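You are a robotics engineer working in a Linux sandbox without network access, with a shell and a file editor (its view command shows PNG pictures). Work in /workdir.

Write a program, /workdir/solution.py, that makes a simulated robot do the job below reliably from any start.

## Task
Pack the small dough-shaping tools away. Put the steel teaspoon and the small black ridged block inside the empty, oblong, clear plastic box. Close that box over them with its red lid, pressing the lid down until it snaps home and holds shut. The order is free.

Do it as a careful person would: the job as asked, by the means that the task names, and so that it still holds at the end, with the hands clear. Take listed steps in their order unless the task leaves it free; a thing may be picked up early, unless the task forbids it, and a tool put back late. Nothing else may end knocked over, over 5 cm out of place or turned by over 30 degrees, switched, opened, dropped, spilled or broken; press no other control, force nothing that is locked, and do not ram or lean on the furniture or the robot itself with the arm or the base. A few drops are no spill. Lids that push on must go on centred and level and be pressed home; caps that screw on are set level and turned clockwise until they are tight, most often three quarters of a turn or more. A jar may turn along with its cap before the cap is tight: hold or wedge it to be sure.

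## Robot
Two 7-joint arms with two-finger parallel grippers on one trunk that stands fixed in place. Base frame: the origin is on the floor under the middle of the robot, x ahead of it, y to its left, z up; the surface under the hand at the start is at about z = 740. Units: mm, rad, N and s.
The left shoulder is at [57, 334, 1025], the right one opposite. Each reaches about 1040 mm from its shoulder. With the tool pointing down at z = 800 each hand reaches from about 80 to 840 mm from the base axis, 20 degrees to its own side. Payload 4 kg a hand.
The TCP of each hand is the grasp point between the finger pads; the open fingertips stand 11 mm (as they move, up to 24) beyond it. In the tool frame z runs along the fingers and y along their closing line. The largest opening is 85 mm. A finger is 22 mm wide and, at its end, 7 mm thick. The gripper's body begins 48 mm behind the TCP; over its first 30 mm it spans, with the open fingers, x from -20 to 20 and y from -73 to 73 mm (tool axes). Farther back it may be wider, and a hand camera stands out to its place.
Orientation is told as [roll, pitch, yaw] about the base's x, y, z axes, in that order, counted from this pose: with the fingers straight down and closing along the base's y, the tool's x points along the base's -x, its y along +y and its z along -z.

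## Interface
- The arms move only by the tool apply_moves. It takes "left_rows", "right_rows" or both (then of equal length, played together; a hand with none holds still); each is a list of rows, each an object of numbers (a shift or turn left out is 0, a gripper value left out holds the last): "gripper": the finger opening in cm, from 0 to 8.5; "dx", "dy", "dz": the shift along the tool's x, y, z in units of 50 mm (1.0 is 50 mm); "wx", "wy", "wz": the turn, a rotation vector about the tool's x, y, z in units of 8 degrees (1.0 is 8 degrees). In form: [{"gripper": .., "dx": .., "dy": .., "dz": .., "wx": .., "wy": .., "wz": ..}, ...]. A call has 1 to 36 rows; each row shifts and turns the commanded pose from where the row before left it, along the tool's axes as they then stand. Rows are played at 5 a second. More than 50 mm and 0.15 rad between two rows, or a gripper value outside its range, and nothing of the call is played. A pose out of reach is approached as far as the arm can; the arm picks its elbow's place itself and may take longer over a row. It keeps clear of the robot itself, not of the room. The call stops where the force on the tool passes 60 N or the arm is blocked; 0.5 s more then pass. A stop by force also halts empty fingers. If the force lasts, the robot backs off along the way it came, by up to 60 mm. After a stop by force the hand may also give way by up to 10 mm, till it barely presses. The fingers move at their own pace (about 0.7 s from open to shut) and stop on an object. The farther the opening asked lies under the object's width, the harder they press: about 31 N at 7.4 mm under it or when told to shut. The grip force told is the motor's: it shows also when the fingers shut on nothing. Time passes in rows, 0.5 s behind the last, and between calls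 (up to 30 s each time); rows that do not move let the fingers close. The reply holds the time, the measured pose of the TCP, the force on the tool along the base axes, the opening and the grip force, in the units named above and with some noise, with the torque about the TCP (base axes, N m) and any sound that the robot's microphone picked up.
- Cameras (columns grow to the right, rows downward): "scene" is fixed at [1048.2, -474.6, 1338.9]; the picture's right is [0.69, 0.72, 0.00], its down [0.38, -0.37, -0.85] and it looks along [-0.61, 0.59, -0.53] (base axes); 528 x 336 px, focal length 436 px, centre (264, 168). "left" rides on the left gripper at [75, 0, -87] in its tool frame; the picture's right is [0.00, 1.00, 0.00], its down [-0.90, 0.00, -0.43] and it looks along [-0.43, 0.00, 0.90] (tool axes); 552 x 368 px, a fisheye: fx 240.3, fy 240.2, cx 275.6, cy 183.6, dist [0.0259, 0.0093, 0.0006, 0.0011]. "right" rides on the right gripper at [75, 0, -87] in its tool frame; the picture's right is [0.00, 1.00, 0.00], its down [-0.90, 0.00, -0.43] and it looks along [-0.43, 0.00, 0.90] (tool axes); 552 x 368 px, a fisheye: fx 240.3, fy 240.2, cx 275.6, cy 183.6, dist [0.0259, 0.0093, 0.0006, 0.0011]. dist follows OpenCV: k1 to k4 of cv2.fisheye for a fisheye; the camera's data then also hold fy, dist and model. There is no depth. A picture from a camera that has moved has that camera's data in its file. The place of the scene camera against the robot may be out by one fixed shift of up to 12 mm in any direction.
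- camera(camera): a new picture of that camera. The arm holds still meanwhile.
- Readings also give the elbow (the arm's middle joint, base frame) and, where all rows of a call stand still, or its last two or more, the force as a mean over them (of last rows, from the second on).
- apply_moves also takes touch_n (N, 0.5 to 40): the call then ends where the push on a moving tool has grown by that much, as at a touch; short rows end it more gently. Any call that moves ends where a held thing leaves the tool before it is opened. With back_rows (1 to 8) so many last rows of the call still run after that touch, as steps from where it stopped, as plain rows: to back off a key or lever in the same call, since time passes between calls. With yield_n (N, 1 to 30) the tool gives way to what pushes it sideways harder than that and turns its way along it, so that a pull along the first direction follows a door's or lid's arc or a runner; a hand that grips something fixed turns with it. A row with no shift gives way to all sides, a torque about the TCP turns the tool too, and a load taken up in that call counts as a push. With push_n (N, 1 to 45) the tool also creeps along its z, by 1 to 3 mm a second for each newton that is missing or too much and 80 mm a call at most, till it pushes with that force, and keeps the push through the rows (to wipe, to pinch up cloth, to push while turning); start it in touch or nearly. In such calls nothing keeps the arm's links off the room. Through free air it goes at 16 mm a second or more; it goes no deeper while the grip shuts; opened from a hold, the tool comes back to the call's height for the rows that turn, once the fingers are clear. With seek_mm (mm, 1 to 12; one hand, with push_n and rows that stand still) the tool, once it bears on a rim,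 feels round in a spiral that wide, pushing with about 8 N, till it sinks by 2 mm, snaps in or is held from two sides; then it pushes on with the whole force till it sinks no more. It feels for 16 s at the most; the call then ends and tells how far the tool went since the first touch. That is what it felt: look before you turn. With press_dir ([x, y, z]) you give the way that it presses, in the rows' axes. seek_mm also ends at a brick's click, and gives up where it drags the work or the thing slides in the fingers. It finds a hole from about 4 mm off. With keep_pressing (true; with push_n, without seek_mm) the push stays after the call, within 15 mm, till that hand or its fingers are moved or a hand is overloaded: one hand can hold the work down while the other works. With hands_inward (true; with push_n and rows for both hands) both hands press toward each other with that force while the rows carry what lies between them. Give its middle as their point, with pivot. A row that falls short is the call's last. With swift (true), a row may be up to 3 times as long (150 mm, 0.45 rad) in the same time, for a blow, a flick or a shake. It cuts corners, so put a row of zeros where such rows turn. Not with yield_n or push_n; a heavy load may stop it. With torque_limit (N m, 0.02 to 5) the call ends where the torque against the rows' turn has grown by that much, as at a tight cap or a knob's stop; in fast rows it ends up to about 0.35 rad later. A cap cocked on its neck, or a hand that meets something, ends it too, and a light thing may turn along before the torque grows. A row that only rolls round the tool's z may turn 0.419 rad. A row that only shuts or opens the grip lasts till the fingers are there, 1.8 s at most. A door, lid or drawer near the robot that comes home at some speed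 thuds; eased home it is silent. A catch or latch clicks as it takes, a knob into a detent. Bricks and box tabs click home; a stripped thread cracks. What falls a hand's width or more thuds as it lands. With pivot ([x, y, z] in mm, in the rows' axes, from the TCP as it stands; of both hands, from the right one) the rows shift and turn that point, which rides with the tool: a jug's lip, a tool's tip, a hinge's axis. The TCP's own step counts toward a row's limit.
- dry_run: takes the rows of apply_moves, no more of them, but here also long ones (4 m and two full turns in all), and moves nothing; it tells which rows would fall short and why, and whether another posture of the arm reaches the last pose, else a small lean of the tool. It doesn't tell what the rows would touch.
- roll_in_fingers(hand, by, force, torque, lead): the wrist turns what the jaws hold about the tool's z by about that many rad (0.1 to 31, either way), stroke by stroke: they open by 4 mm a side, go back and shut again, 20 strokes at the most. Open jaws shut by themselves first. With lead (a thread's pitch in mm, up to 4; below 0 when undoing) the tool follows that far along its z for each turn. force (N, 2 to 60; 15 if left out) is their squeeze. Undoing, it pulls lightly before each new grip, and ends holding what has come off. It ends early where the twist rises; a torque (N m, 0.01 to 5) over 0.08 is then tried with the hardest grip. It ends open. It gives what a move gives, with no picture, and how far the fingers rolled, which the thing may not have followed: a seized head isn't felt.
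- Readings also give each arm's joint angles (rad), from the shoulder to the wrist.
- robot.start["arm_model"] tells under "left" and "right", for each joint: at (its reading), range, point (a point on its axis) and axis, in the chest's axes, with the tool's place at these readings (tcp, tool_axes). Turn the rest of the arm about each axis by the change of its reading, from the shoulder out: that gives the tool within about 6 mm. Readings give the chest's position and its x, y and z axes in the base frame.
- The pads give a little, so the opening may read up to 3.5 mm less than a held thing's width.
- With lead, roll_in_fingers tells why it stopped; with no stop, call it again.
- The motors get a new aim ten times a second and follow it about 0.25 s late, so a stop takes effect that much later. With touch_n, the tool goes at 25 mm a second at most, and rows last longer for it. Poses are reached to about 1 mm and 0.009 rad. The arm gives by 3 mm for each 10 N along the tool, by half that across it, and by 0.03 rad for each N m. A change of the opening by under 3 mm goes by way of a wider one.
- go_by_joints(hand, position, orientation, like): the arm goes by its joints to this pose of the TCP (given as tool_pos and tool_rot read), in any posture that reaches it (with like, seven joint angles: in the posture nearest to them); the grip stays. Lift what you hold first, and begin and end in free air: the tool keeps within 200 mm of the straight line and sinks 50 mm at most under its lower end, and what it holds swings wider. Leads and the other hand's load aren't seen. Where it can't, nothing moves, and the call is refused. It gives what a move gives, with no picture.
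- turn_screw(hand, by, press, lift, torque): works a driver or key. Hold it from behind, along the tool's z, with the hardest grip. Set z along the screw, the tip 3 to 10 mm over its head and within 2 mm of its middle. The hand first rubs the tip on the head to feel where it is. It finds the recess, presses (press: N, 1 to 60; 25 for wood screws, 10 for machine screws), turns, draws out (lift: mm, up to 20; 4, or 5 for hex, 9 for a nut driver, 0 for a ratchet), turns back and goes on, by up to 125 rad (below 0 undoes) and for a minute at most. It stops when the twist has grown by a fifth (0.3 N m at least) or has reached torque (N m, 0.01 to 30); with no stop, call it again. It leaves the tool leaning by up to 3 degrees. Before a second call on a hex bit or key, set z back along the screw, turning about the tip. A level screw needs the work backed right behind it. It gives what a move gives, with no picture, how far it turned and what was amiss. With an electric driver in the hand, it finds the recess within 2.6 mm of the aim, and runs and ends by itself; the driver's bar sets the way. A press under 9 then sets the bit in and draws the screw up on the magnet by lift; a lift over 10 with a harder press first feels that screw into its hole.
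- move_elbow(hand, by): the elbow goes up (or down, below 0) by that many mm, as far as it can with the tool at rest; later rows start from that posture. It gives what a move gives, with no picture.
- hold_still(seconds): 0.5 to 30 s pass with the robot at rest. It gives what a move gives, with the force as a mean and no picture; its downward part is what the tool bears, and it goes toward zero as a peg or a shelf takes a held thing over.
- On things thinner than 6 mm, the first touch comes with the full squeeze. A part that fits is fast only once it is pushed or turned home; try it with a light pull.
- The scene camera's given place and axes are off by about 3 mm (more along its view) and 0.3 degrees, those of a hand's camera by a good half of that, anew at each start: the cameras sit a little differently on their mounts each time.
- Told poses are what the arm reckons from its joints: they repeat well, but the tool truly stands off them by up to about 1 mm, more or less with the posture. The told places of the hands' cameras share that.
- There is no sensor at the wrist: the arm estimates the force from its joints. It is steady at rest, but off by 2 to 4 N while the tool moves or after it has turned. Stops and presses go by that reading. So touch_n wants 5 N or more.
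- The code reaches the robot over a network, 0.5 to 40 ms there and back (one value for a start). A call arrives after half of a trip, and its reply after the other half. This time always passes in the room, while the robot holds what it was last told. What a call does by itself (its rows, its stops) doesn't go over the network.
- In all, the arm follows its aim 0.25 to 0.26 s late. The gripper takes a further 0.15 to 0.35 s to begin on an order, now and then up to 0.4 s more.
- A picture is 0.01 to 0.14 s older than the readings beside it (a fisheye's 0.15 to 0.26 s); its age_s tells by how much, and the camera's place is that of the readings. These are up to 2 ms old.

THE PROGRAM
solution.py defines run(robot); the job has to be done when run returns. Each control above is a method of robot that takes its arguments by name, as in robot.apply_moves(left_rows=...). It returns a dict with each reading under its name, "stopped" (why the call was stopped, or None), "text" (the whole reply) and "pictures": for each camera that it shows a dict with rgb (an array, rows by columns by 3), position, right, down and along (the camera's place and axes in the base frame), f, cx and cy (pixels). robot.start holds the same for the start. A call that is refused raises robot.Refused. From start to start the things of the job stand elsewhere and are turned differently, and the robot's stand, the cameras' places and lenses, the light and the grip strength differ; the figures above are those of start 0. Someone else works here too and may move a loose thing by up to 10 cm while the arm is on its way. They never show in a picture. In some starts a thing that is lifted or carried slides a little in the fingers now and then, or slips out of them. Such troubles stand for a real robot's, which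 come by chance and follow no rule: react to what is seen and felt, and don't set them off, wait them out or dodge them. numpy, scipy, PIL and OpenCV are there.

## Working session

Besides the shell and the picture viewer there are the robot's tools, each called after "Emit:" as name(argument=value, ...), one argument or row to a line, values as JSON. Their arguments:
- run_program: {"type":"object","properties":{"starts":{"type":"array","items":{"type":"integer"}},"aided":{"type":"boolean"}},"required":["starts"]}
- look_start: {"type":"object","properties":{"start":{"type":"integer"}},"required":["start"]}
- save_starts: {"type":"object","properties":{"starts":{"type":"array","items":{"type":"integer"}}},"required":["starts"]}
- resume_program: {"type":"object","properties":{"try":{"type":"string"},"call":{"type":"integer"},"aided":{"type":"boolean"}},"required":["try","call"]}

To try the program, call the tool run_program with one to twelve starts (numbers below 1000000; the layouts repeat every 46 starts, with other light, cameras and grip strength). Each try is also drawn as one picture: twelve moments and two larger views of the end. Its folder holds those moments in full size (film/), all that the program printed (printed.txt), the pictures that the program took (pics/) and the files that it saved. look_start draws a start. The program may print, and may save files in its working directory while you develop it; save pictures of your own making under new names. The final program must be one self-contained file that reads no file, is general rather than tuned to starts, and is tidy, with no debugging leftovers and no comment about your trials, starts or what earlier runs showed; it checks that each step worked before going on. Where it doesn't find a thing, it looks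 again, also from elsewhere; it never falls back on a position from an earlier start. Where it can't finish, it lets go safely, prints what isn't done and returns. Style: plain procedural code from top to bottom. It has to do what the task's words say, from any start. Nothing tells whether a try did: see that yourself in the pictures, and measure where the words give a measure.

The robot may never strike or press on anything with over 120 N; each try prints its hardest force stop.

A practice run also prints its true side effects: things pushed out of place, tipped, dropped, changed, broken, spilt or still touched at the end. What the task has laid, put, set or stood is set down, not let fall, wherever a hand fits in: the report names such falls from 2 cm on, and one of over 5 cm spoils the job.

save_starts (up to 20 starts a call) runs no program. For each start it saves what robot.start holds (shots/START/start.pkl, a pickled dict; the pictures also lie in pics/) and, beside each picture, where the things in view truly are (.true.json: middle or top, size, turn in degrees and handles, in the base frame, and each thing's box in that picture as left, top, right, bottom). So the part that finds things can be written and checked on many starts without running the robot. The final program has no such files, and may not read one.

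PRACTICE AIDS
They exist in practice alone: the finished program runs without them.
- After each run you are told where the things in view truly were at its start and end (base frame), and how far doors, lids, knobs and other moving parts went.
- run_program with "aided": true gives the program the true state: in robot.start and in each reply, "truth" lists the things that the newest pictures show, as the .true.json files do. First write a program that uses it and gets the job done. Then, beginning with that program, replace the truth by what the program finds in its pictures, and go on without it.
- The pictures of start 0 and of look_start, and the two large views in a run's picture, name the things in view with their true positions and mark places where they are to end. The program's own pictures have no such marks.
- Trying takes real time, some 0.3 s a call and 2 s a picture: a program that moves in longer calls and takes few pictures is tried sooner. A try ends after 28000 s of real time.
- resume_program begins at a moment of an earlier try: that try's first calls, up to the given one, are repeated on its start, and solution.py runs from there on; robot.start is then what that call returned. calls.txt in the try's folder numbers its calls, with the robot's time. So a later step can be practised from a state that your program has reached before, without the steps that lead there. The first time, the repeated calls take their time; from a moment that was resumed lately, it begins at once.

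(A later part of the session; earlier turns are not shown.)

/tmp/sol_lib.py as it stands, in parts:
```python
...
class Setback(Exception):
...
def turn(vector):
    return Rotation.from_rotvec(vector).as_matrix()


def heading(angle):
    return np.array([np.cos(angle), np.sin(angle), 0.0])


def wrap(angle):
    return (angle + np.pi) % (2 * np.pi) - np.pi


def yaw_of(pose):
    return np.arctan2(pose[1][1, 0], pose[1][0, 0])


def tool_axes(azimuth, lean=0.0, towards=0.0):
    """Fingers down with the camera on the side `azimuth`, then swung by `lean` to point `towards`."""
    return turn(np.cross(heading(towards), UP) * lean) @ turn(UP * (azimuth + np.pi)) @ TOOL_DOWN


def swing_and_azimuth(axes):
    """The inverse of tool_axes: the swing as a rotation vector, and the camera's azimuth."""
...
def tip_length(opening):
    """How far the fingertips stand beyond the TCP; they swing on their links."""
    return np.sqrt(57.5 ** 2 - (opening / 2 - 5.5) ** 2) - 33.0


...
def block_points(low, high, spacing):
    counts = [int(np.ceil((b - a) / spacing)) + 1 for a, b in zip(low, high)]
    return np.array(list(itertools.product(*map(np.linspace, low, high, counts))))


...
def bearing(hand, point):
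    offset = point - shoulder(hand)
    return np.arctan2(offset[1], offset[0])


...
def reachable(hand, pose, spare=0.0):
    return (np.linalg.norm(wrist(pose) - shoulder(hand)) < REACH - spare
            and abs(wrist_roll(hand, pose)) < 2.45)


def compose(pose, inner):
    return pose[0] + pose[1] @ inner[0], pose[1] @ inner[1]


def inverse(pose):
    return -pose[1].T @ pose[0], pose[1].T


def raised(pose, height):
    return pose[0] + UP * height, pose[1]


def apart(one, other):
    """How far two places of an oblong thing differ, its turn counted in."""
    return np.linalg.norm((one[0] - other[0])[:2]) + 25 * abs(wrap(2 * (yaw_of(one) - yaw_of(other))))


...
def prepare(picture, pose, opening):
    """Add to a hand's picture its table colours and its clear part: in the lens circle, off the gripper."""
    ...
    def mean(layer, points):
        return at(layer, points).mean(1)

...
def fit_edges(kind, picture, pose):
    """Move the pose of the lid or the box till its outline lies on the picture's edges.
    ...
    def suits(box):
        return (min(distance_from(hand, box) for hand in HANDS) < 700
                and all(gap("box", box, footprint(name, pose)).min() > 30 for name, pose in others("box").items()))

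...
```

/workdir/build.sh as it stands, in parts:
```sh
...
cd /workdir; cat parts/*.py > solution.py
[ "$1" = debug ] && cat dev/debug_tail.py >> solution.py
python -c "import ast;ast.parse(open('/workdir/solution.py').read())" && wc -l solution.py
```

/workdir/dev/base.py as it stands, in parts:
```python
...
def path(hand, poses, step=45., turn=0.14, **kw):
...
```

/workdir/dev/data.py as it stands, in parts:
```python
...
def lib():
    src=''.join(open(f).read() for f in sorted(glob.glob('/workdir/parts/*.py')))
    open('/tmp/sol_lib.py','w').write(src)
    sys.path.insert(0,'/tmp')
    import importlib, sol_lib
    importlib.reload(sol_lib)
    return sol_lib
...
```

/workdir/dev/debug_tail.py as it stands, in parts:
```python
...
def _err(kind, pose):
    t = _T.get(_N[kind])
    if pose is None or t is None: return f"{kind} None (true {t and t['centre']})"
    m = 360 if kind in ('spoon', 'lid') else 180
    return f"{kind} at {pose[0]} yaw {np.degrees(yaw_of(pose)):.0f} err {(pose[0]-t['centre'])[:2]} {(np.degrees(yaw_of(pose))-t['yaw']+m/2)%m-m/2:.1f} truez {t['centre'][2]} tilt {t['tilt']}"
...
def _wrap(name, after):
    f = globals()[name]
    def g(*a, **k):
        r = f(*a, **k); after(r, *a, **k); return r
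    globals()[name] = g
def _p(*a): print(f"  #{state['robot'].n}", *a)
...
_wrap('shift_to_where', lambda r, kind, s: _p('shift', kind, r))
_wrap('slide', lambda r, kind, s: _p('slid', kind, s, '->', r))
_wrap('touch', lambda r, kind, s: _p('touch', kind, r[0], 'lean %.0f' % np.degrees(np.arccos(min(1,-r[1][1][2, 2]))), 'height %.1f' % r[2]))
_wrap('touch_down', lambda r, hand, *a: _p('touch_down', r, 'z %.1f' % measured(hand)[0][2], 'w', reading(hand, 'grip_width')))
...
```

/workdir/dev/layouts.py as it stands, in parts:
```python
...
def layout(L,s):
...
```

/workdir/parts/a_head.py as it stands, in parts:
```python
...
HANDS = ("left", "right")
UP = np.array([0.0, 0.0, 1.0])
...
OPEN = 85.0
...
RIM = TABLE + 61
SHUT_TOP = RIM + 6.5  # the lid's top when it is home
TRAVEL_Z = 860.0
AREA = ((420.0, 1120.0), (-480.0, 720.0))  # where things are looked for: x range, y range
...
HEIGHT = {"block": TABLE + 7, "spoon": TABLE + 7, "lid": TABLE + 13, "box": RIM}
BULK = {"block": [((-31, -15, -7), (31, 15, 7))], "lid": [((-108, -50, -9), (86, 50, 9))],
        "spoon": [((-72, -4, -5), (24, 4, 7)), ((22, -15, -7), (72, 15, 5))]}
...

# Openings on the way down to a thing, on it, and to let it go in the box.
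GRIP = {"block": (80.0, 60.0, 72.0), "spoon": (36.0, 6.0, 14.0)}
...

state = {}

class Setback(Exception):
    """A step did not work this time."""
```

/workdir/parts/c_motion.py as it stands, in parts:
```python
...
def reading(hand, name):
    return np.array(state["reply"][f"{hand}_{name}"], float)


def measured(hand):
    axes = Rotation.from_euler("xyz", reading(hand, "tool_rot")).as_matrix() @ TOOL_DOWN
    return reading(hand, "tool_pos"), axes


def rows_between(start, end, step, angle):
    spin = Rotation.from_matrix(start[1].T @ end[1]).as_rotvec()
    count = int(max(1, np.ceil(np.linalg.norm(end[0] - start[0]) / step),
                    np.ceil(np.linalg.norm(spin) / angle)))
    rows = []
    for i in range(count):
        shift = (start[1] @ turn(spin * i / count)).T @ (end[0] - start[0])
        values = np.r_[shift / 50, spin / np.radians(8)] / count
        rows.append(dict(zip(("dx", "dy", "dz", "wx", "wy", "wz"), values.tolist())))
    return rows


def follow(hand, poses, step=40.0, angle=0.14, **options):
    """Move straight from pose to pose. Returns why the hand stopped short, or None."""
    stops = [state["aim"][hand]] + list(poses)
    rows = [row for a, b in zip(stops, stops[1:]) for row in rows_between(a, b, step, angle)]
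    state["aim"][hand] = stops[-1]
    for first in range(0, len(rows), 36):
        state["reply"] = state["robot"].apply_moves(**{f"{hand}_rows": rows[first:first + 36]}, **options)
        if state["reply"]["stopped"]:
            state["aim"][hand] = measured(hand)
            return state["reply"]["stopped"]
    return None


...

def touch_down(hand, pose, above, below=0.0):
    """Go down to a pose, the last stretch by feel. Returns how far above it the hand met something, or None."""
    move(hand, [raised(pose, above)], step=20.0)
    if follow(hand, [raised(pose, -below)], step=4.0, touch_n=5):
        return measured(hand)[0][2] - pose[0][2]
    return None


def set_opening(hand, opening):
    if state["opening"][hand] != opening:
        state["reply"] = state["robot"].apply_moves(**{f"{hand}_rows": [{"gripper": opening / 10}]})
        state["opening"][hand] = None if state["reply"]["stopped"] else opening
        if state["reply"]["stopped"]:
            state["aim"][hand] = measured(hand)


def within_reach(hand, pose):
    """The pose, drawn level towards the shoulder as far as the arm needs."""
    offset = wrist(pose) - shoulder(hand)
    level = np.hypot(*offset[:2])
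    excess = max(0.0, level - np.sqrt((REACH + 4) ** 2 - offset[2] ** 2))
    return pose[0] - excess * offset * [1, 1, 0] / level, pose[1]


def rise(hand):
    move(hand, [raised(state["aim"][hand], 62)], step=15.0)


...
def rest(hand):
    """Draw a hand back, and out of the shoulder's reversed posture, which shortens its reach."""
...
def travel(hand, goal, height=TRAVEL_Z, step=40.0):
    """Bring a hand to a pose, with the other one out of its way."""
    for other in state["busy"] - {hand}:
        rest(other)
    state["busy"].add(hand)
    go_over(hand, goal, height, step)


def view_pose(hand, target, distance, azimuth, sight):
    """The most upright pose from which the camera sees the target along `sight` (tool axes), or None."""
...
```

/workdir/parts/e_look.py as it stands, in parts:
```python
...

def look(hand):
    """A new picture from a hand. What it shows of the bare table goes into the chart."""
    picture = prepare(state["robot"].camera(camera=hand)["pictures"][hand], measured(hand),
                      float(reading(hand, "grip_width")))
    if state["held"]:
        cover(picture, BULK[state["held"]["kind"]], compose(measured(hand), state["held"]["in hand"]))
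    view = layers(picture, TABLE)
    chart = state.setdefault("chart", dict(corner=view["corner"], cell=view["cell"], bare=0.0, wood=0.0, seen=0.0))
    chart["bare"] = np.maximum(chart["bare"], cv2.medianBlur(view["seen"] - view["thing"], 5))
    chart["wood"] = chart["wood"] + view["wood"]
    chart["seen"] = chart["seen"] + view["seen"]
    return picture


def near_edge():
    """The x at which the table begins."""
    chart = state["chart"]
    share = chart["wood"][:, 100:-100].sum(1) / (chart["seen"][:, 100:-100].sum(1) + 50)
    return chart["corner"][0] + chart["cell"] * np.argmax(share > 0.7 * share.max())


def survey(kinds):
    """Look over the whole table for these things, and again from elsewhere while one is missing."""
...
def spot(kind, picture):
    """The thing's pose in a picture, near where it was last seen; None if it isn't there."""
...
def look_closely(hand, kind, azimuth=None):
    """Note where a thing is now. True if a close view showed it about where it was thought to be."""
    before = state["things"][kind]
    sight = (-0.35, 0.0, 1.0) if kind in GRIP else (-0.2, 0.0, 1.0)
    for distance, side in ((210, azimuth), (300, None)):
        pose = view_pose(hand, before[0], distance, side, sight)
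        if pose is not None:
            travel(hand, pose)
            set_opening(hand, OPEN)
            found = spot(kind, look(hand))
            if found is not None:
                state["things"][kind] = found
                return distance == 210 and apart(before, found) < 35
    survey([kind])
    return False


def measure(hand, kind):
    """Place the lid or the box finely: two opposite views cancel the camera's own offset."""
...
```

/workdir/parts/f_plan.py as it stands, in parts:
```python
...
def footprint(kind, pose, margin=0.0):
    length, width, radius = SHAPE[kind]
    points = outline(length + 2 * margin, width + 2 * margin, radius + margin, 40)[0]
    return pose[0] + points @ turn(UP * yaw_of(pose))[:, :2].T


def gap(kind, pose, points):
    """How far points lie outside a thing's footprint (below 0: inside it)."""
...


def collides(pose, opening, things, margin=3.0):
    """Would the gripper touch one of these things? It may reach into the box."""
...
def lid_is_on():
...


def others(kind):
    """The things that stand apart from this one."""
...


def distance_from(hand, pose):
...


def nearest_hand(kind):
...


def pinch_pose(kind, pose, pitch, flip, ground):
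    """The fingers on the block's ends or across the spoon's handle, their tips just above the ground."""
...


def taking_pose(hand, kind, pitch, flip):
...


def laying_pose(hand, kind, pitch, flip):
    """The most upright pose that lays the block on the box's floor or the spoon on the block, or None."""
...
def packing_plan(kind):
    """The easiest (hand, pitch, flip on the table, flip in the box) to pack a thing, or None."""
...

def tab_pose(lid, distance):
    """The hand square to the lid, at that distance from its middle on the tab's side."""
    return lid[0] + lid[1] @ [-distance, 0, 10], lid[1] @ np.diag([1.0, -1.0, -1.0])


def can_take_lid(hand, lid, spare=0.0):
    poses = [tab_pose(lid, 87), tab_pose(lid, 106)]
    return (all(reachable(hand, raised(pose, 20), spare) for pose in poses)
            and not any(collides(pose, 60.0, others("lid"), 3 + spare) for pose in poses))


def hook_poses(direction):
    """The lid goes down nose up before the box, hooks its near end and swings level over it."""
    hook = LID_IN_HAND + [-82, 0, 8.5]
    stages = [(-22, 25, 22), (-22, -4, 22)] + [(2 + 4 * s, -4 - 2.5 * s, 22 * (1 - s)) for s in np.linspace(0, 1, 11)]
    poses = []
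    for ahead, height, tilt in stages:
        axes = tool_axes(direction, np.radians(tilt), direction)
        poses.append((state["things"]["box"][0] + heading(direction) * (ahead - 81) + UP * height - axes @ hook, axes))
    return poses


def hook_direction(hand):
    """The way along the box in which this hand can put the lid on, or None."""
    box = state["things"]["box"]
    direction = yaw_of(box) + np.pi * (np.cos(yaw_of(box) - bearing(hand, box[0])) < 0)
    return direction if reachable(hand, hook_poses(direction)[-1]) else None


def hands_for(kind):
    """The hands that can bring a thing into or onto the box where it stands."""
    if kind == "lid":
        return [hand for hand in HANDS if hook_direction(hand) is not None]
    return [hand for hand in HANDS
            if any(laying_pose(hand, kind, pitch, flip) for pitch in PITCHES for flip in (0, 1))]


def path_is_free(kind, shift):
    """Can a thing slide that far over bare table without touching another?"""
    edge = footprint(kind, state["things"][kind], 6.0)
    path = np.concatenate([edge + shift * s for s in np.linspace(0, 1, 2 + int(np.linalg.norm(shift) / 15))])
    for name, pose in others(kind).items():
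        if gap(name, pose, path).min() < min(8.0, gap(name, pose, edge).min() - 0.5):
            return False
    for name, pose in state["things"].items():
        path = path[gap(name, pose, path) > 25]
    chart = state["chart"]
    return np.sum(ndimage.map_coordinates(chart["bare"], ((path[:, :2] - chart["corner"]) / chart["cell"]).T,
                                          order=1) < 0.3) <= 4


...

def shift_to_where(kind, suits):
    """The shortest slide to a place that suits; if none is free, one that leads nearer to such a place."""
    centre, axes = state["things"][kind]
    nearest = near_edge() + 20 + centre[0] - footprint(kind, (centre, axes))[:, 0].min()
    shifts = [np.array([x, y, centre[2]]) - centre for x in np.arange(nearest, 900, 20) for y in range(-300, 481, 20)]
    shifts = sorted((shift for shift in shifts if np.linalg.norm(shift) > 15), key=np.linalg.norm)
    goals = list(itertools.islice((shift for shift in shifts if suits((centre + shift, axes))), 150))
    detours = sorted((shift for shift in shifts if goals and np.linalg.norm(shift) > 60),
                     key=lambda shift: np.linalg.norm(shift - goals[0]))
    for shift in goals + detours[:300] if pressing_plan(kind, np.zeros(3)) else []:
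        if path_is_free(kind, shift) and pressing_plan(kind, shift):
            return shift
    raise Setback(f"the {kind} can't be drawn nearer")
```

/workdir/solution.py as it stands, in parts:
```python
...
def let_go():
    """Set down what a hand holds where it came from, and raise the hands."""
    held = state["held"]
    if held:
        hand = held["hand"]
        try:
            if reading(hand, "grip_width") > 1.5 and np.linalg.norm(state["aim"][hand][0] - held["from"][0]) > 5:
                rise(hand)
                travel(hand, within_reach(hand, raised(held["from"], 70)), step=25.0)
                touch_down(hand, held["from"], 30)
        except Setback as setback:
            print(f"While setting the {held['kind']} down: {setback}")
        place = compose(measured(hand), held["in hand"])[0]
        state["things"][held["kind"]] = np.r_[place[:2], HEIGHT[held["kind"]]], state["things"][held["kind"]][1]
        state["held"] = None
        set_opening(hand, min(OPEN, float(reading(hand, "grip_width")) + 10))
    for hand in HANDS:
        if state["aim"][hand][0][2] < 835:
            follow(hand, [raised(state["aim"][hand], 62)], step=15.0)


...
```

```bash
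cd /workdir
python - <<'E'
def sub(p,a,b):
    s=open(p).read(); assert a in s,(p,a); open(p,'w').write(s.replace(a,b))
def cut(p,a,b,new):
    s=open(p).read(); i=s.index(a); j=s.index(b,i) if b else len(s); open(p,'w').write(s[:i]+new+s[j:])

# ---- motion
cut('parts/c_motion.py','def follow(','def touch_down','''def play(hand, rows, **options):
    """Play one call's rows. Returns why the hand stopped short, or None."""
    reply = state["reply"] = state["robot"].apply_moves(**{f"{hand}_rows": rows}, **options)
    state["snapped"] |= "snap" in reply["text"]
    why = reply["stopped"] or ("out of reach" if "out of reach" in reply["text"] else None)
    if why:
        state["aim"][hand] = measured(hand)
    return why


def follow(hand, poses, step=40.0, **options):
    """Move straight from pose to pose. Returns why the hand stopped short, or None."""
    stops = [state["aim"][hand]] + list(poses)
    rows = [row for a, b in zip(stops, stops[1:]) for row in rows_between(a, b, step)]
    state["aim"][hand] = stops[-1]
    for first in range(0, len(rows), 36):
        why = play(hand, rows[first:first + 36], **options)
        if why:
            return why
    return None


def move(hand, poses, step=40.0):
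    """Move straight from pose to pose; a Setback if the hand doesn't get there."""
    why = follow(hand, poses, step)
    if why == "out of reach" and np.linalg.norm(state["aim"][hand][0] - poses[-1][0]) < 40:
        why = follow(hand, poses[-1:], step)
    if why:
        raise Setback(f"the {hand} hand stopped short: {why}")


''')
cut('parts/c_motion.py','def touch_down','def within_reach','''def touch_down(hand, pose, above, below=0.0):
    """Go down to a pose, the last stretch by feel. Returns how far above it the hand met something, or None."""
    move(hand, [raised(pose, above)], step=20.0)
    why = follow(hand, [raised(pose, -below)], step=4.0, touch_n=5)
    if why and "force" not in why:
        raise Setback(f"the {hand} hand stopped short: {why}")
    return measured(hand)[0][2] - pose[0][2] if why else None


def set_opening(hand, opening):
    if state["opening"][hand] != opening:
        state["opening"][hand] = None if play(hand, [{"gripper": opening / 10}]) else opening


''')
sub('parts/c_motion.py','def rows_between(start, end, step, angle):','def rows_between(start, end, step):')
sub('parts/c_motion.py','np.linalg.norm(spin) / angle)','np.linalg.norm(spin) / 0.14)')
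sub('parts/c_motion.py','''    move(hand, [raised(state["aim"][hand], 62)], step=15.0)''','''    follow(hand, [raised(state["aim"][hand], 62)], step=15.0)''')

# ---- head
cut('parts/a_head.py','# Openings on','state = {}','''# Openings on the way down to a thing, on it, and to let it go.
GRIP = {"block": (80.0, 60.0, 72.0), "spoon": (36.0, 6.0, 14.0), "box": (35.0, 7.0, 35.0), "lid": (60.0, 50.0, 60.0)}
PITCHES = (0.0, 0.17, -0.17, 0.35, -0.35)
LID_IN_HAND = np.array([93.9, 0.0, 9.3]), np.diag([1.0, -1.0, -1.0])  # held by its tab, in the tool frame

''')
sub('parts/a_head.py','SHUT_TOP = RIM + 6.5  # the lid\'s top when it is home\n','')
sub('parts/a_head.py','''"lid": [((-108, -50, -9), (86, 50, 9))],''','''"lid": [((-88, -50, -9), (86, 50, 9))],''')
sub('parts/e_look.py','if kind in GRIP else','if kind in ("block", "spoon") else')

# ---- planning
cut('parts/f_plan.py','def tab_pose','def hands_for','''def tab_pose(lid, distance):
    """The hand square to the lid, at that distance from its middle on the tab's side."""
    return compose(lid, (np.array([-distance, 0, 10]), LID_IN_HAND[1]))


def can_take_lid(hand, lid, spare=0.0):
    poses = [tab_pose(lid, 87), tab_pose(lid, 106)]
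    return (all(reachable(hand, raised(pose, 20), spare) for pose in poses)
            and not any(collides(pose, GRIP["lid"][0], others("lid"), 3 + spare) for pose in poses))


def hook_poses(direction, in_hand=LID_IN_HAND):
    """The lid goes down nose up before the box, hooks its near end and swings level over it."""
    hook = np.array([-82, 0, -8.5])
    stages = [(-22, 25, 22), (-22, -4, 22)] + [(2 + 4 * s, -4 - 2.5 * s, 22 * (1 - s)) for s in np.linspace(0, 1, 11)]
    poses = []
    for ahead, height, tilt in stages:
        axes = turn(UP * direction) @ turn([0, -np.radians(tilt), 0])
        middle = state["things"]["box"][0] + heading(direction) * (ahead - 81) + UP * height - axes @ hook
        poses.append(compose((middle, axes), inverse(in_hand)))
    return poses


def hook_direction(hand):
    """The way along the box in which this hand can put the lid on, or None."""
    box = state["things"]["box"]
    direction = yaw_of(box) + np.pi * (np.cos(yaw_of(box) - bearing(hand, box[0])) < 0)
    return direction if reachable(hand, hook_poses(direction)[-1]) else None


def side_views(hand, direction):
    """Poses from which the camera sees the box past the held lid, with the lid over the table; the handiest first."""
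    poses = [view_pose(hand, state["things"]["box"][0], 235, direction + spin, (-0.25, side, 1))
             for spin in np.radians([0, 30, -30, 60, -60, 90, -90]) for side in (1.0, -1.0)]
    poses = [pose for pose in poses if pose and pose[1][2, 2] < -0.97 and on_table(
        footprint("lid", compose(pose, LID_IN_HAND), 20.0)).all()]
    return sorted(poses, key=lambda pose: np.linalg.norm(pose[0] - state["aim"][hand][0])
                  + 200 * abs(wrap(swing_and_azimuth(pose[1])[1] - direction)))


''')
cut('parts/f_plan.py','def path_is_free',None,'''def on_table(points):
    return (points[..., 0] > near_edge() + 10) & (points[..., 1] > -420) & (points[..., 1] < 600)


def has_room(kind, shifts):
    """For each shift of a thing: would it lie on bare table there, clear of the others?"""
    edge = footprint(kind, state["things"][kind], 6.0)
    points = edge + shifts[..., None, :]
    room = on_table(points).sum(-1) >= on_table(edge).sum()
    for name, pose in others(kind).items():
        room &= gap(name, pose, points).min(-1) > min(8.0, gap(name, pose, edge).min() - 0.5)
    chart = state["chart"]
    cells = np.moveaxis((points[..., :2] - chart["corner"]) / chart["cell"], -1, 0)
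    taken = ndimage.map_coordinates(chart["bare"], cells, order=1) < 0.3
    for name, pose in state["things"].items():
        taken &= gap(name, pose, points) > 25
    return room & (taken.sum(-1) <= 2)


def pressing_plan(kind, shift):
    """The most upright (hand, pose, opening) to press on a thing and slide it that far, or None."""
    centre, axes = state["things"][kind]
    trailing = -shift / max(np.linalg.norm(shift), 1.0)
    point, opening = {"block": (centre + 6 * UP, 0.0), "spoon": (centre + 46 * axes[:, 0] - 4 * UP, 0.0),
                      "lid": (centre + 5.5 * UP + 18 * trailing * lid_is_on(), 40.0 * shift.any())}[kind]
    tips = block_points((-11, -opening / 2 - 8, tip_length(opening)), (11, opening / 2 + 8, tip_length(opening)), 99)
    steps = np.linspace(0, 1, 2 + int(np.linalg.norm(shift) / 25))
    for lean, hand, aside in itertools.product(np.radians(np.arange(0, 65, 4)), HANDS, (0, 0.4, -0.4)):
        towards = bearing(hand, point) + aside
        tool = tool_axes(towards, lean, towards)
        corners = tips @ tool.T
        position = point - corners[corners[:, 2] < corners[:, 2].min() + 1].mean(0)
        if (all(reachable(hand, (position + shift * s + UP * 30, tool)) for s in (0, 1))
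                and not any(collides((position + shift * s, tool), opening, others(kind)) for s in steps)):
            return hand, (position, tool), opening
    return None


def carrying_plan(shift):
    """The most upright (hand, pose) to pinch a wall of the box and carry it that far, or None."""
    spots = [(0, 41), (0, -41), (35, 41), (35, -41), (-35, 41), (-35, -41), (77, 0), (-77, 0)]
    walls = [compose(state["things"]["box"], (np.array([x, y, 0]), turn(UP * np.pi / 2 * (y == 0)))) for x, y in spots]
    for pitch, wall, hand, flip in itertools.product(PITCHES + (0.5, -0.5, 0.65, -0.65), walls, HANDS, (0, 1)):
        pose = pinch_pose("box", wall, pitch, flip, RIM - 26)
        if (all(reachable(hand, (pose[0] + shift * s + UP * 30, pose[1])) for s in (0, 1))
                and not collides(pose, GRIP["box"][0], state["things"], 1.0)):
            return hand, pose
    return None


def shift_to_where(kind, suits):
    """The straight shift that leads nearest to a place that suits, round whatever lies between."""
    centre, axes = state["things"][kind]
    shifts = np.stack(np.meshgrid(np.arange(-400, 201, 20), np.arange(-600, 601, 20), 0.0, indexing="ij"), -1)[:, :, 0]
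    lengths = np.linalg.norm(shifts, axis=-1)
    room = has_room(kind, shifts)
    way_left = np.full(room.shape, np.inf)
    for cell in zip(*np.nonzero(room & (lengths > 0))):
        if suits((centre + shifts[cell], axes)):
            way_left[cell] = 0
    for _ in range(60):
        way_left = np.where(room, np.minimum(way_left, ndimage.minimum_filter(way_left, 3) + 1), np.inf)
    nearer = way_left < way_left[lengths == 0]
    plan = carrying_plan if kind == "box" else functools.partial(pressing_plan, kind)
    if plan(np.zeros(3)):
        for shift in shifts[nearer][np.argsort((100 * way_left + lengths)[nearer])]:
            if has_room(kind, np.outer(np.linspace(0, 1, 40), shift)).all() and plan(shift):
                return shift
    raise Setback(f"the {kind} can't be brought nearer")
''')
E
cat > parts/g_task.py <<'E'


# ---------------------------------------------------------------- handling

def touch(kind, shift):
    """Set the fingertips on a thing. Returns the hand, and its pose there."""
    plan = pressing_plan(kind, shift)
    if plan is None:
        raise Setback(f"no hand gets at the {kind}")
    hand, pose, opening = plan
    travel(hand, within_reach(hand, raised(pose, max(40.0, 845 - pose[0][2]))))
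    set_opening(hand, opening)
    height = touch_down(hand, pose, 20, 10)
    if height is None or abs(height) > 9:
        raise Setback(f"the fingertips missed the {kind}")
    return hand, raised(pose, height)


def slide(kind, shift):
    """Press on a thing with the fingertips and slide it over the table. Returns the hand."""
    hand, pose = touch(kind, shift)
    pressed = raised(pose, -4)
    move(hand, [pressed], step=4.0)
    move(hand, [(pressed[0] + shift, pressed[1])], step=8.0)
    rise(hand)
    return hand


def grip(hand, kind, pose):
    set_opening(hand, 0.0)
    state["held"] = {"hand": hand, "kind": kind, "from": pose, "in hand": compose(inverse(pose), state["things"][kind])}
    check_hold()


def check_hold():
    kind, width = state["held"]["kind"], float(reading(state["held"]["hand"], "grip_width"))
    if not -4.5 < width - GRIP[kind][1] < 5:
        raise Setback(f"the {kind} is not in the grip, which reads {width:.1f} mm")


def take(hand, kind, pose):
    travel(hand, within_reach(hand, raised(pose, 80)), height=845.0)
    set_opening(hand, GRIP[kind][0])
    if (touch_down(hand, pose, 25) or 0) > 3:
        raise Setback(f"the fingers landed on the {kind}")
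    grip(hand, kind, pose)


def release():
    """Open the holding hand, and note where that leaves the thing."""
    held, state["held"] = state["held"], None
    hand, kind = held["hand"], held["kind"]
    place = compose(measured(hand), held["in hand"])
    state["things"][kind] = np.r_[place[0][:2], HEIGHT[kind]], turn(UP * yaw_of(place))
    set_opening(hand, min(OPEN, max(GRIP[kind][2], float(reading(hand, "grip_width")) + 8)))


def let_go():
    """Set down what a hand holds where it came from, and raise the hands."""
    held = state["held"]
    if held:
        hand = held["hand"]
        try:
            if reading(hand, "grip_width") > 1.5 and np.linalg.norm(state["aim"][hand][0] - held["from"][0]) > 5:
                rise(hand)
                travel(hand, within_reach(hand, raised(held["from"], 70)), step=25.0)
                touch_down(hand, held["from"], 45)
        except Setback as setback:
            print(f"While setting the {held['kind']} down: {setback}")
        release()
    for hand in HANDS:
        if state["aim"][hand][0][2] < 835:
            rise(hand)


def carry_box(shift):
    """Pinch a wall of the box and carry it, just off the table. Returns the hand."""
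    hand, pose = carrying_plan(shift)
    take(hand, "box", pose)
    end = pose[0] + shift, pose[1]
    move(hand, [raised(pose, 8), raised(end, 8), end], step=8.0)
    release()
    rise(hand)
    return hand


def shift_thing(kind, shift):
    """Carry the open box, or slide another thing, and look where it has got to."""
    before = state["things"][kind]
    hand = carry_box(shift) if kind == "box" else slide(kind, shift)
    state["things"][kind] = before[0] + shift, before[1]
    with_box = kind == "box" or (kind == "lid" and lid_is_on())
    look_closely(hand, kind)
    if with_box:
        state["box shift"] += (state["things"][kind][0] - before[0]) * [1, 1, 0]


def bring_nearer(kind, suits):
    if look_closely(nearest_hand(kind), kind):
        shift_thing(kind, shift_to_where(kind, suits))


# ---------------------------------------------------------------- the job

def box_is_in_reach():
    """If the hands can't bring all that is left to the box, it is brought nearer instead."""
    if all(hands_for(kind) for kind in others("box")):
        return True
    bring_nearer("box", suits_box)
    return False


def hover_over_box(hand, kind, pitch, flip):
    """Carry a thing to the box and look at the box again. Returns the pose that lays the thing in."""
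    for distance in (175, 240, 175, 240):
        pose = laying_pose(hand, kind, pitch, flip)
        view = pose and view_pose(hand, state["things"]["box"][0], distance, swing_and_azimuth(pose[1])[1], (-0.2, 0, 1))
        if view is None:
            raise Setback("the box is out of reach")
        travel(hand, view, height=845.0, step=25.0)
        check_hold()
        before, found = state["things"]["box"], spot("box", look(hand))
        if found is not None:
            state["things"]["box"] = found
            pose = laying_pose(hand, kind, pitch, flip)
            if pose is not None and apart(before, found) < 10:
                travel(hand, within_reach(hand, (np.r_[pose[0][:2], 845.0], pose[1])), height=845.0, step=25.0)
                return pose
    raise Setback("the box is not where it was")


def pack(kind):
    """One round at getting the block or the spoon into the box; True once it lies there."""
    if not box_is_in_reach():
        return False
    plan = packing_plan(kind)
    if plan is None:
        bring_nearer(kind, functools.partial(suits_tool, kind, hands_for(kind)))
        return False
    hand, pitch, flip, box_flip = plan
    steady = look_closely(hand, kind, swing_and_azimuth(taking_pose(hand, kind, pitch, flip)[1])[1])
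    pose = taking_pose(hand, kind, pitch, flip)
    if not steady or pose is None:
        return False
    take(hand, kind, pose)
    rise(hand)
    pose = hover_over_box(hand, kind, pitch, box_flip)
    height = touch_down(hand, pose, 62 if kind == "block" else 50, 4)
    check_hold()
    if (height or 0) > 18:
        raise Setback(f"the {kind} did not go down into the box")
    release()
    rise(hand)
    del state["things"][kind]
    look_closely(hand, "box")
    return True


def take_lid(hand):
    """Square the lid by a push on its tab, then pinch the tab's side edges."""
    lid = state["things"]["lid"]
    travel(hand, within_reach(hand, raised(tab_pose(lid, 106), 80)), height=850.0)
    set_opening(hand, 40.0)
    if touch_down(hand, tab_pose(lid, 106), 25) is not None:
        raise Setback("the fingers met something beside the lid")
    move(hand, [tab_pose(lid, 91), tab_pose(lid, 93)], step=2.5)
    set_opening(hand, GRIP["lid"][0])
    pose = tab_pose(lid, 87.5)
    move(hand, [pose], step=2.0)
    state["things"]["lid"] = compose(pose, LID_IN_HAND)
    grip(hand, "lid", pose)


def lay_lid():
    """Take the lid from the table and hook it onto the box."""
    things = state["things"]
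    if not box_is_in_reach():
        return
    hands = hands_for("lid")
    able = [hand for hand in hands if can_take_lid(hand, things["lid"])]
    if not able:
        bring_nearer("lid", functools.partial(suits_lid, hands))
        return
    hand = able[-1]
    measure(hand, "box")
    measure(hand, "lid")
    direction = hook_direction(hand)
    if direction is None or not can_take_lid(hand, things["lid"]):
        return
    take_lid(hand)
    first_sight = lid_in_hand(hand)
    move(hand, [raised(state["aim"][hand], 20)], step=5.0)
    views = side_views(hand, direction)[:2]
    for view in views:
        travel(hand, view, height=865.0, step=25.0)
        found = spot("box", look(hand))
        if found is not None and apart(found, things["box"]) < 14:
            break
    else:
        if views:
            raise Setback("the box is not where it was")
    travel(hand, raised(hook_poses(direction)[0], 25), height=865.0, step=25.0)
    check_hold()
    slid = compose(lid_in_hand(hand), inverse(first_sight))
    poses = hook_poses(direction, compose(slid, LID_IN_HAND))
    move(hand, poses[:1], step=15.0)
    move(hand, poses[1:2], step=8.0)
    move(hand, poses[2:], step=3.0)
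    check_hold()
    lid_in_hand(hand)
    release()
    things["lid"] = things["box"][0] + 7 * heading(direction), turn(UP * direction)
    move(hand, [(poses[-1][0] - 12 * heading(direction), poses[-1][1])], step=4.0)
    rise(hand)


def shut_box():
    """One round at shutting the box; True once the lid has snapped home."""
    if not lid_is_on():
        lay_lid()
    elif look_closely(nearest_hand("lid"), "lid") and lid_is_on():
        state["snapped"] = False
        hand, pose = touch("lid", np.zeros(3))
        for depth in (8, 14, 20, 26):
            if not state["snapped"]:
                follow(hand, [raised(pose, -depth)], step=3.0)
        rise(hand)
        if not state["snapped"]:
            raise Setback("the lid did not snap")
        return True
    return False


def return_box():
    """One round at sliding the shut box back to where it stood; True once it is there."""
    distance = np.linalg.norm(state["box shift"])
    if distance < 25:
        return True
    if look_closely(nearest_hand("lid"), "lid"):
        shift_thing("lid", -state["box shift"] * (1 - 10 / distance))
    return False


def run(robot):
    chest = np.array(robot.start["chest position"])
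    state.update({"robot": robot, "reply": robot.start, "things": {}, "held": None, "snapped": False,
                  "box shift": np.zeros(3), "busy": set(HANDS), "opening": dict.fromkeys(HANDS, OPEN),
                  "shoulder": {hand: chest + robot.start["arm_model"][hand]["point"][1] for hand in HANDS}})
    state["aim"] = {hand: measured(hand) for hand in HANDS}
    steps = [("finding the things", lambda: survey(["box", "lid", "spoon", "block"])),
             ("putting the block in the box", lambda: pack("block")),
             ("putting the spoon in the box", lambda: pack("spoon")),
             ("shutting the box", shut_box),
             ("sliding the box back", return_box)]
    for name, step in steps:
        for _ in range(8):
            try:
                if step():
                    break
            except Setback as setback:
                print(f"While {name}: {setback}")
                let_go()
        else:
            print("Not done:", name)
            break
    for hand in list(state["busy"]):
        rest(hand)
E
python - <<'E'
def sub(p,a,b):
    s=open(p).read(); assert a in s,(p,a); open(p,'w').write(s.replace(a,b))
sub('parts/f_plan.py','def shift_to_where','''def suits_box(box):
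    return (min(distance_from(hand, box) for hand in HANDS) < 700
            and all(gap("box", box, footprint(name, pose)).min() > 30 for name, pose in others("box").items()))


def suits_tool(kind, hands, tool):
    return (min(distance_from(hand, tool) for hand in hands) < 690
            and all(gap(name, pose, tool[0]) > 95 for name, pose in others(kind).items()))


def suits_lid(hands, lid):
    return any(can_take_lid(hand, lid, 12.0) for hand in hands)


def shift_to_where''')
sub('parts/e_look.py','''def look(hand):
    """A new picture from a hand. What it shows of the bare table goes into the chart."""
    picture = prepare(state["robot"].camera(camera=hand)["pictures"][hand], measured(hand),
                      float(reading(hand, "grip_width")))
''','''def snapshot(hand):
    picture = state["robot"].camera(camera=hand)["pictures"][hand]
    return prepare(picture, measured(hand), float(reading(hand, "grip_width")))


def look(hand):
    """A new picture from a hand. What it shows of the bare table goes into the chart."""
    picture = snapshot(hand)
''')
s=open('parts/e_look.py').read()
s+='''

def lid_in_hand(hand):
    """The held lid's pose in the tool frame, as the hand's camera sees it."""
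    picture, tool = snapshot(hand), measured(hand)
    fits = [fit_edges("lid", picture, compose(tool, compose((np.zeros(3), turn([0, -droop, 0])), LID_IN_HAND)))
            for droop in (0.0, 0.15, 0.3)]
    pose, share = max(fits, key=lambda fit: fit[1])
    if share < 0.3:
        raise Setback("the lid sits askew in the hand")
    return compose(inverse(tool), pose)
'''
open('parts/e_look.py','w').write(s)
sub('dev/debug_tail.py',"_wrap('slide', lambda r, kind, s: _p('slid', kind, s, '->', r))","_wrap('lid_in_hand', lambda r, hand: _p('in hand', r[0], np.degrees(Rotation.from_matrix(r[1]@LID_IN_HAND[1].T).as_rotvec()), 'F', reading(hand,'contact_force'), 'dz %.1f'%(measured(hand)[0][2]-state['aim'][hand][0][2]), 'lid z %.1f'%compose(measured(hand),r)[0][2], _err('lid',compose(measured(hand),r))))\n_wrap('shift_thing', lambda r, kind, s: _p('shifted', kind, s, 'box shift', state['box shift']))")
sub('dev/debug_tail.py',", 'height %.1f' % r[2]))","))")
E
cat > dev/t_plan.py <<'E'
import sys,time,functools; sys.path.insert(0,'/workdir/dev')
from layouts import *
L=lib()
np.set_printoptions(precision=0,suppress=True)
def plan(th):
    out=[]
    def draw(kind,suits):
        sh=L.shift_to_where(kind,suits); p=L.carrying_plan(sh) if kind=='box' else L.pressing_plan(kind,sh)
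        out.append(f"<{kind} {sh[:2]} {p[0][0]} lean{np.degrees(np.arccos(min(1,-p[1][1][2,2]))):.0f}>")
        th[kind]=th[kind][0]+sh,th[kind][1]
    L.bring_nearer=draw
    try:
        for kind in ('block','spoon'):
            for _ in range(6):
                if not L.box_is_in_reach(): continue
                p=L.packing_plan(kind)
                if p:
                    lp=L.laying_pose(p[0],kind,p[1],p[3]); lv=L.pinch_pose(kind,th['box'],p[1],p[3],744)
                    out.append(f"{kind}:{p[0][0]} p{p[1]} l{L.Rotation.from_matrix(lv[1].T@lp[1]).magnitude():.2f}"); del th[kind]; break
                draw(kind, functools.partial(L.suits_tool,kind,L.hands_for(kind)))
            else: out.append('FAIL')
        for _ in range(6):
            hands=L.hands_for('lid'); able=[h for h in hands if L.can_take_lid(h,th['lid'])]
            if able:
                h=able[-1]; L.state['aim']={h:L.tab_pose(th['lid'],90)}
                out.append(f'lid:{h[0]} views {len(L.side_views(h,L.hook_direction(h)))}'); break
            draw('lid',functools.partial(L.suits_lid,hands))
        else: out.append('FAIL')
    except L.Setback as e: out.append('SETBACK '+str(e))
    return out
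if __name__=='__main__':
  for s in range(30):
    th=layout(L,s); t0=time.time()
    print(s,' '.join(plan(th)),'%.1fs'%(time.time()-t0))
E
python dev/t_plan.py
```

```text
0 block:l p0.0 l0.00 spoon:l p0.0 l0.00 lid:r views 5 0.2s
1 block:l p0.0 l0.00 spoon:l p0.0 l0.00 lid:r views 5 0.1s
2 block:r p0.35 l0.00 <spoon [-80.   0.] l lean8> spoon:l p0.0 l0.00 lid:r views 3 0.3s
3 <box [-80.  40.] l lean10> <block [-300.    0.] r lean40> block:l p0.0 l0.00 <spoon [-220.  160.] l lean32> spoon:l p0.0 l0.00 <lid [-80.  60.] r lean0> lid:l views 5 1.0s
4 block:l p0.35 l0.00 spoon:l p0.0 l0.00 <lid [100. 480.] l lean44> <lid [-140.  220.] l lean24> lid:l views 3 0.9s
5 block:l p0.17 l0.00 spoon:l p0.17 l0.00 <lid [-40. -20.] r lean8> lid:r views 2 0.4s
6 <block [-180.   60.] l lean32> block:l p0.0 l0.00 spoon:l p0.17 l0.00 lid:r views 4 0.5s
7 block:l p0.17 l0.00 spoon:l p0.0 l0.00 lid:r views 5 0.2s
8 block:l p0.0 l0.00 spoon:l p0.17 l0.00 <lid [-60.  60.] r lean0> lid:l views 8 0.4s
9 <box [-180.  -40.] r lean29> <block [-200.  100.] l lean32> block:l p0.17 l0.09 SETBACK the spoon can't be brought nearer 0.8s
10 <box [-180.  -60.] l lean20> block:l p0.0 l0.00 spoon:l p-0.17 l0.09 lid:r views 3 0.5s
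11 block:l p0.35 l0.00 spoon:l p0.0 l0.17 <lid [180. 260.] r lean48> <lid [-200.  200.] r lean48> lid:l views 3 0.9s
12 block:l p0.35 l0.00 spoon:l p0.35 l0.00 SETBACK the lid can't be brought nearer 0.3s
13 <block [-280.  100.] l lean56> block:l p0.17 l0.09 <spoon [ -80. -380.] l lean0> spoon:r p0.0 l0.17 lid:r views 5 0.6s
14 <block [-160.  -20.] l lean24> block:l p0.0 l0.00 spoon:l p0.0 l0.00 lid:r views 3 0.4s
15 <block [-160.  -80.] l lean28> block:l p0.0 l0.00 spoon:l p0.0 l0.00 <lid [-120.  120.] r lean8> lid:l views 5 0.4s
16 <block [-260. -260.] l lean32> block:l p0.0 l0.00 <spoon [-40.  80.] l lean4> spoon:l p0.0 l0.00 <lid [-120.  100.] r lean0> lid:l views 6 1.1s
17 <block [-160.  140.] l lean24> block:l p0.17 l0.09 spoon:l p0.0 l0.17 <lid [-120.  120.] r lean8> lid:l views 4 0.5s
18 block:r p0.0 l0.00 spoon:l p0.35 l0.00 lid:r views 4 0.2s
19 <block [-240.  160.] l lean48> block:l p0.0 l0.00 spoon:l p0.0 l0.00 lid:r views 3 0.3s
20 block:l p0.0 l0.00 spoon:l p0.0 l0.00 lid:r views 3 0.1s
21 block:l p0.17 l0.00 spoon:l p0.0 l0.00 lid:r views 2 0.1s
22 <block [-200.  280.] l lean28> block:l p0.0 l0.00 spoon:l p0.0 l0.00 <lid [-80.  60.] r lean0> lid:l views 6 0.5s
23 block:l p0.0 l0.00 spoon:l p0.35 l0.00 <lid [-60.  80.] r lean0> lid:l views 7 0.2s
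24 block:l p0.17 l0.00 spoon:l p0.17 l0.00 <lid [-60.  60.] r lean0> lid:l views 6 0.4s
25 <box [-180.   60.] l lean29> block:l p0.17 l0.00 spoon:l p0.0 l0.00 <lid [-40.  40.] r lean0> lid:l views 7 0.6s
26 <box [-40.  40.] l lean0> block:l p0.0 l0.00 spoon:l p0.0 l0.00 <lid [-120.  120.] r lean8> lid:l views 5 0.3s
27 <block [-120.    0.] l lean20> block:l p0.0 l0.17 <spoon [-120.    0.] l lean24> spoon:l p0.17 l0.00 <lid [-40. -40.] r lean8> lid:r views 4 0.7s
28 block:l p0.35 l0.00 spoon:l p0.0 l0.00 <lid [-120.  180.] r lean4> lid:l views 4 0.2s
29 <box [-160.  -20.] r lean20> <block [-100.  200.] l lean20> block:l p0.17 l0.09 spoon:l p0.0 l0.17 lid:r views 5 0.6s
```

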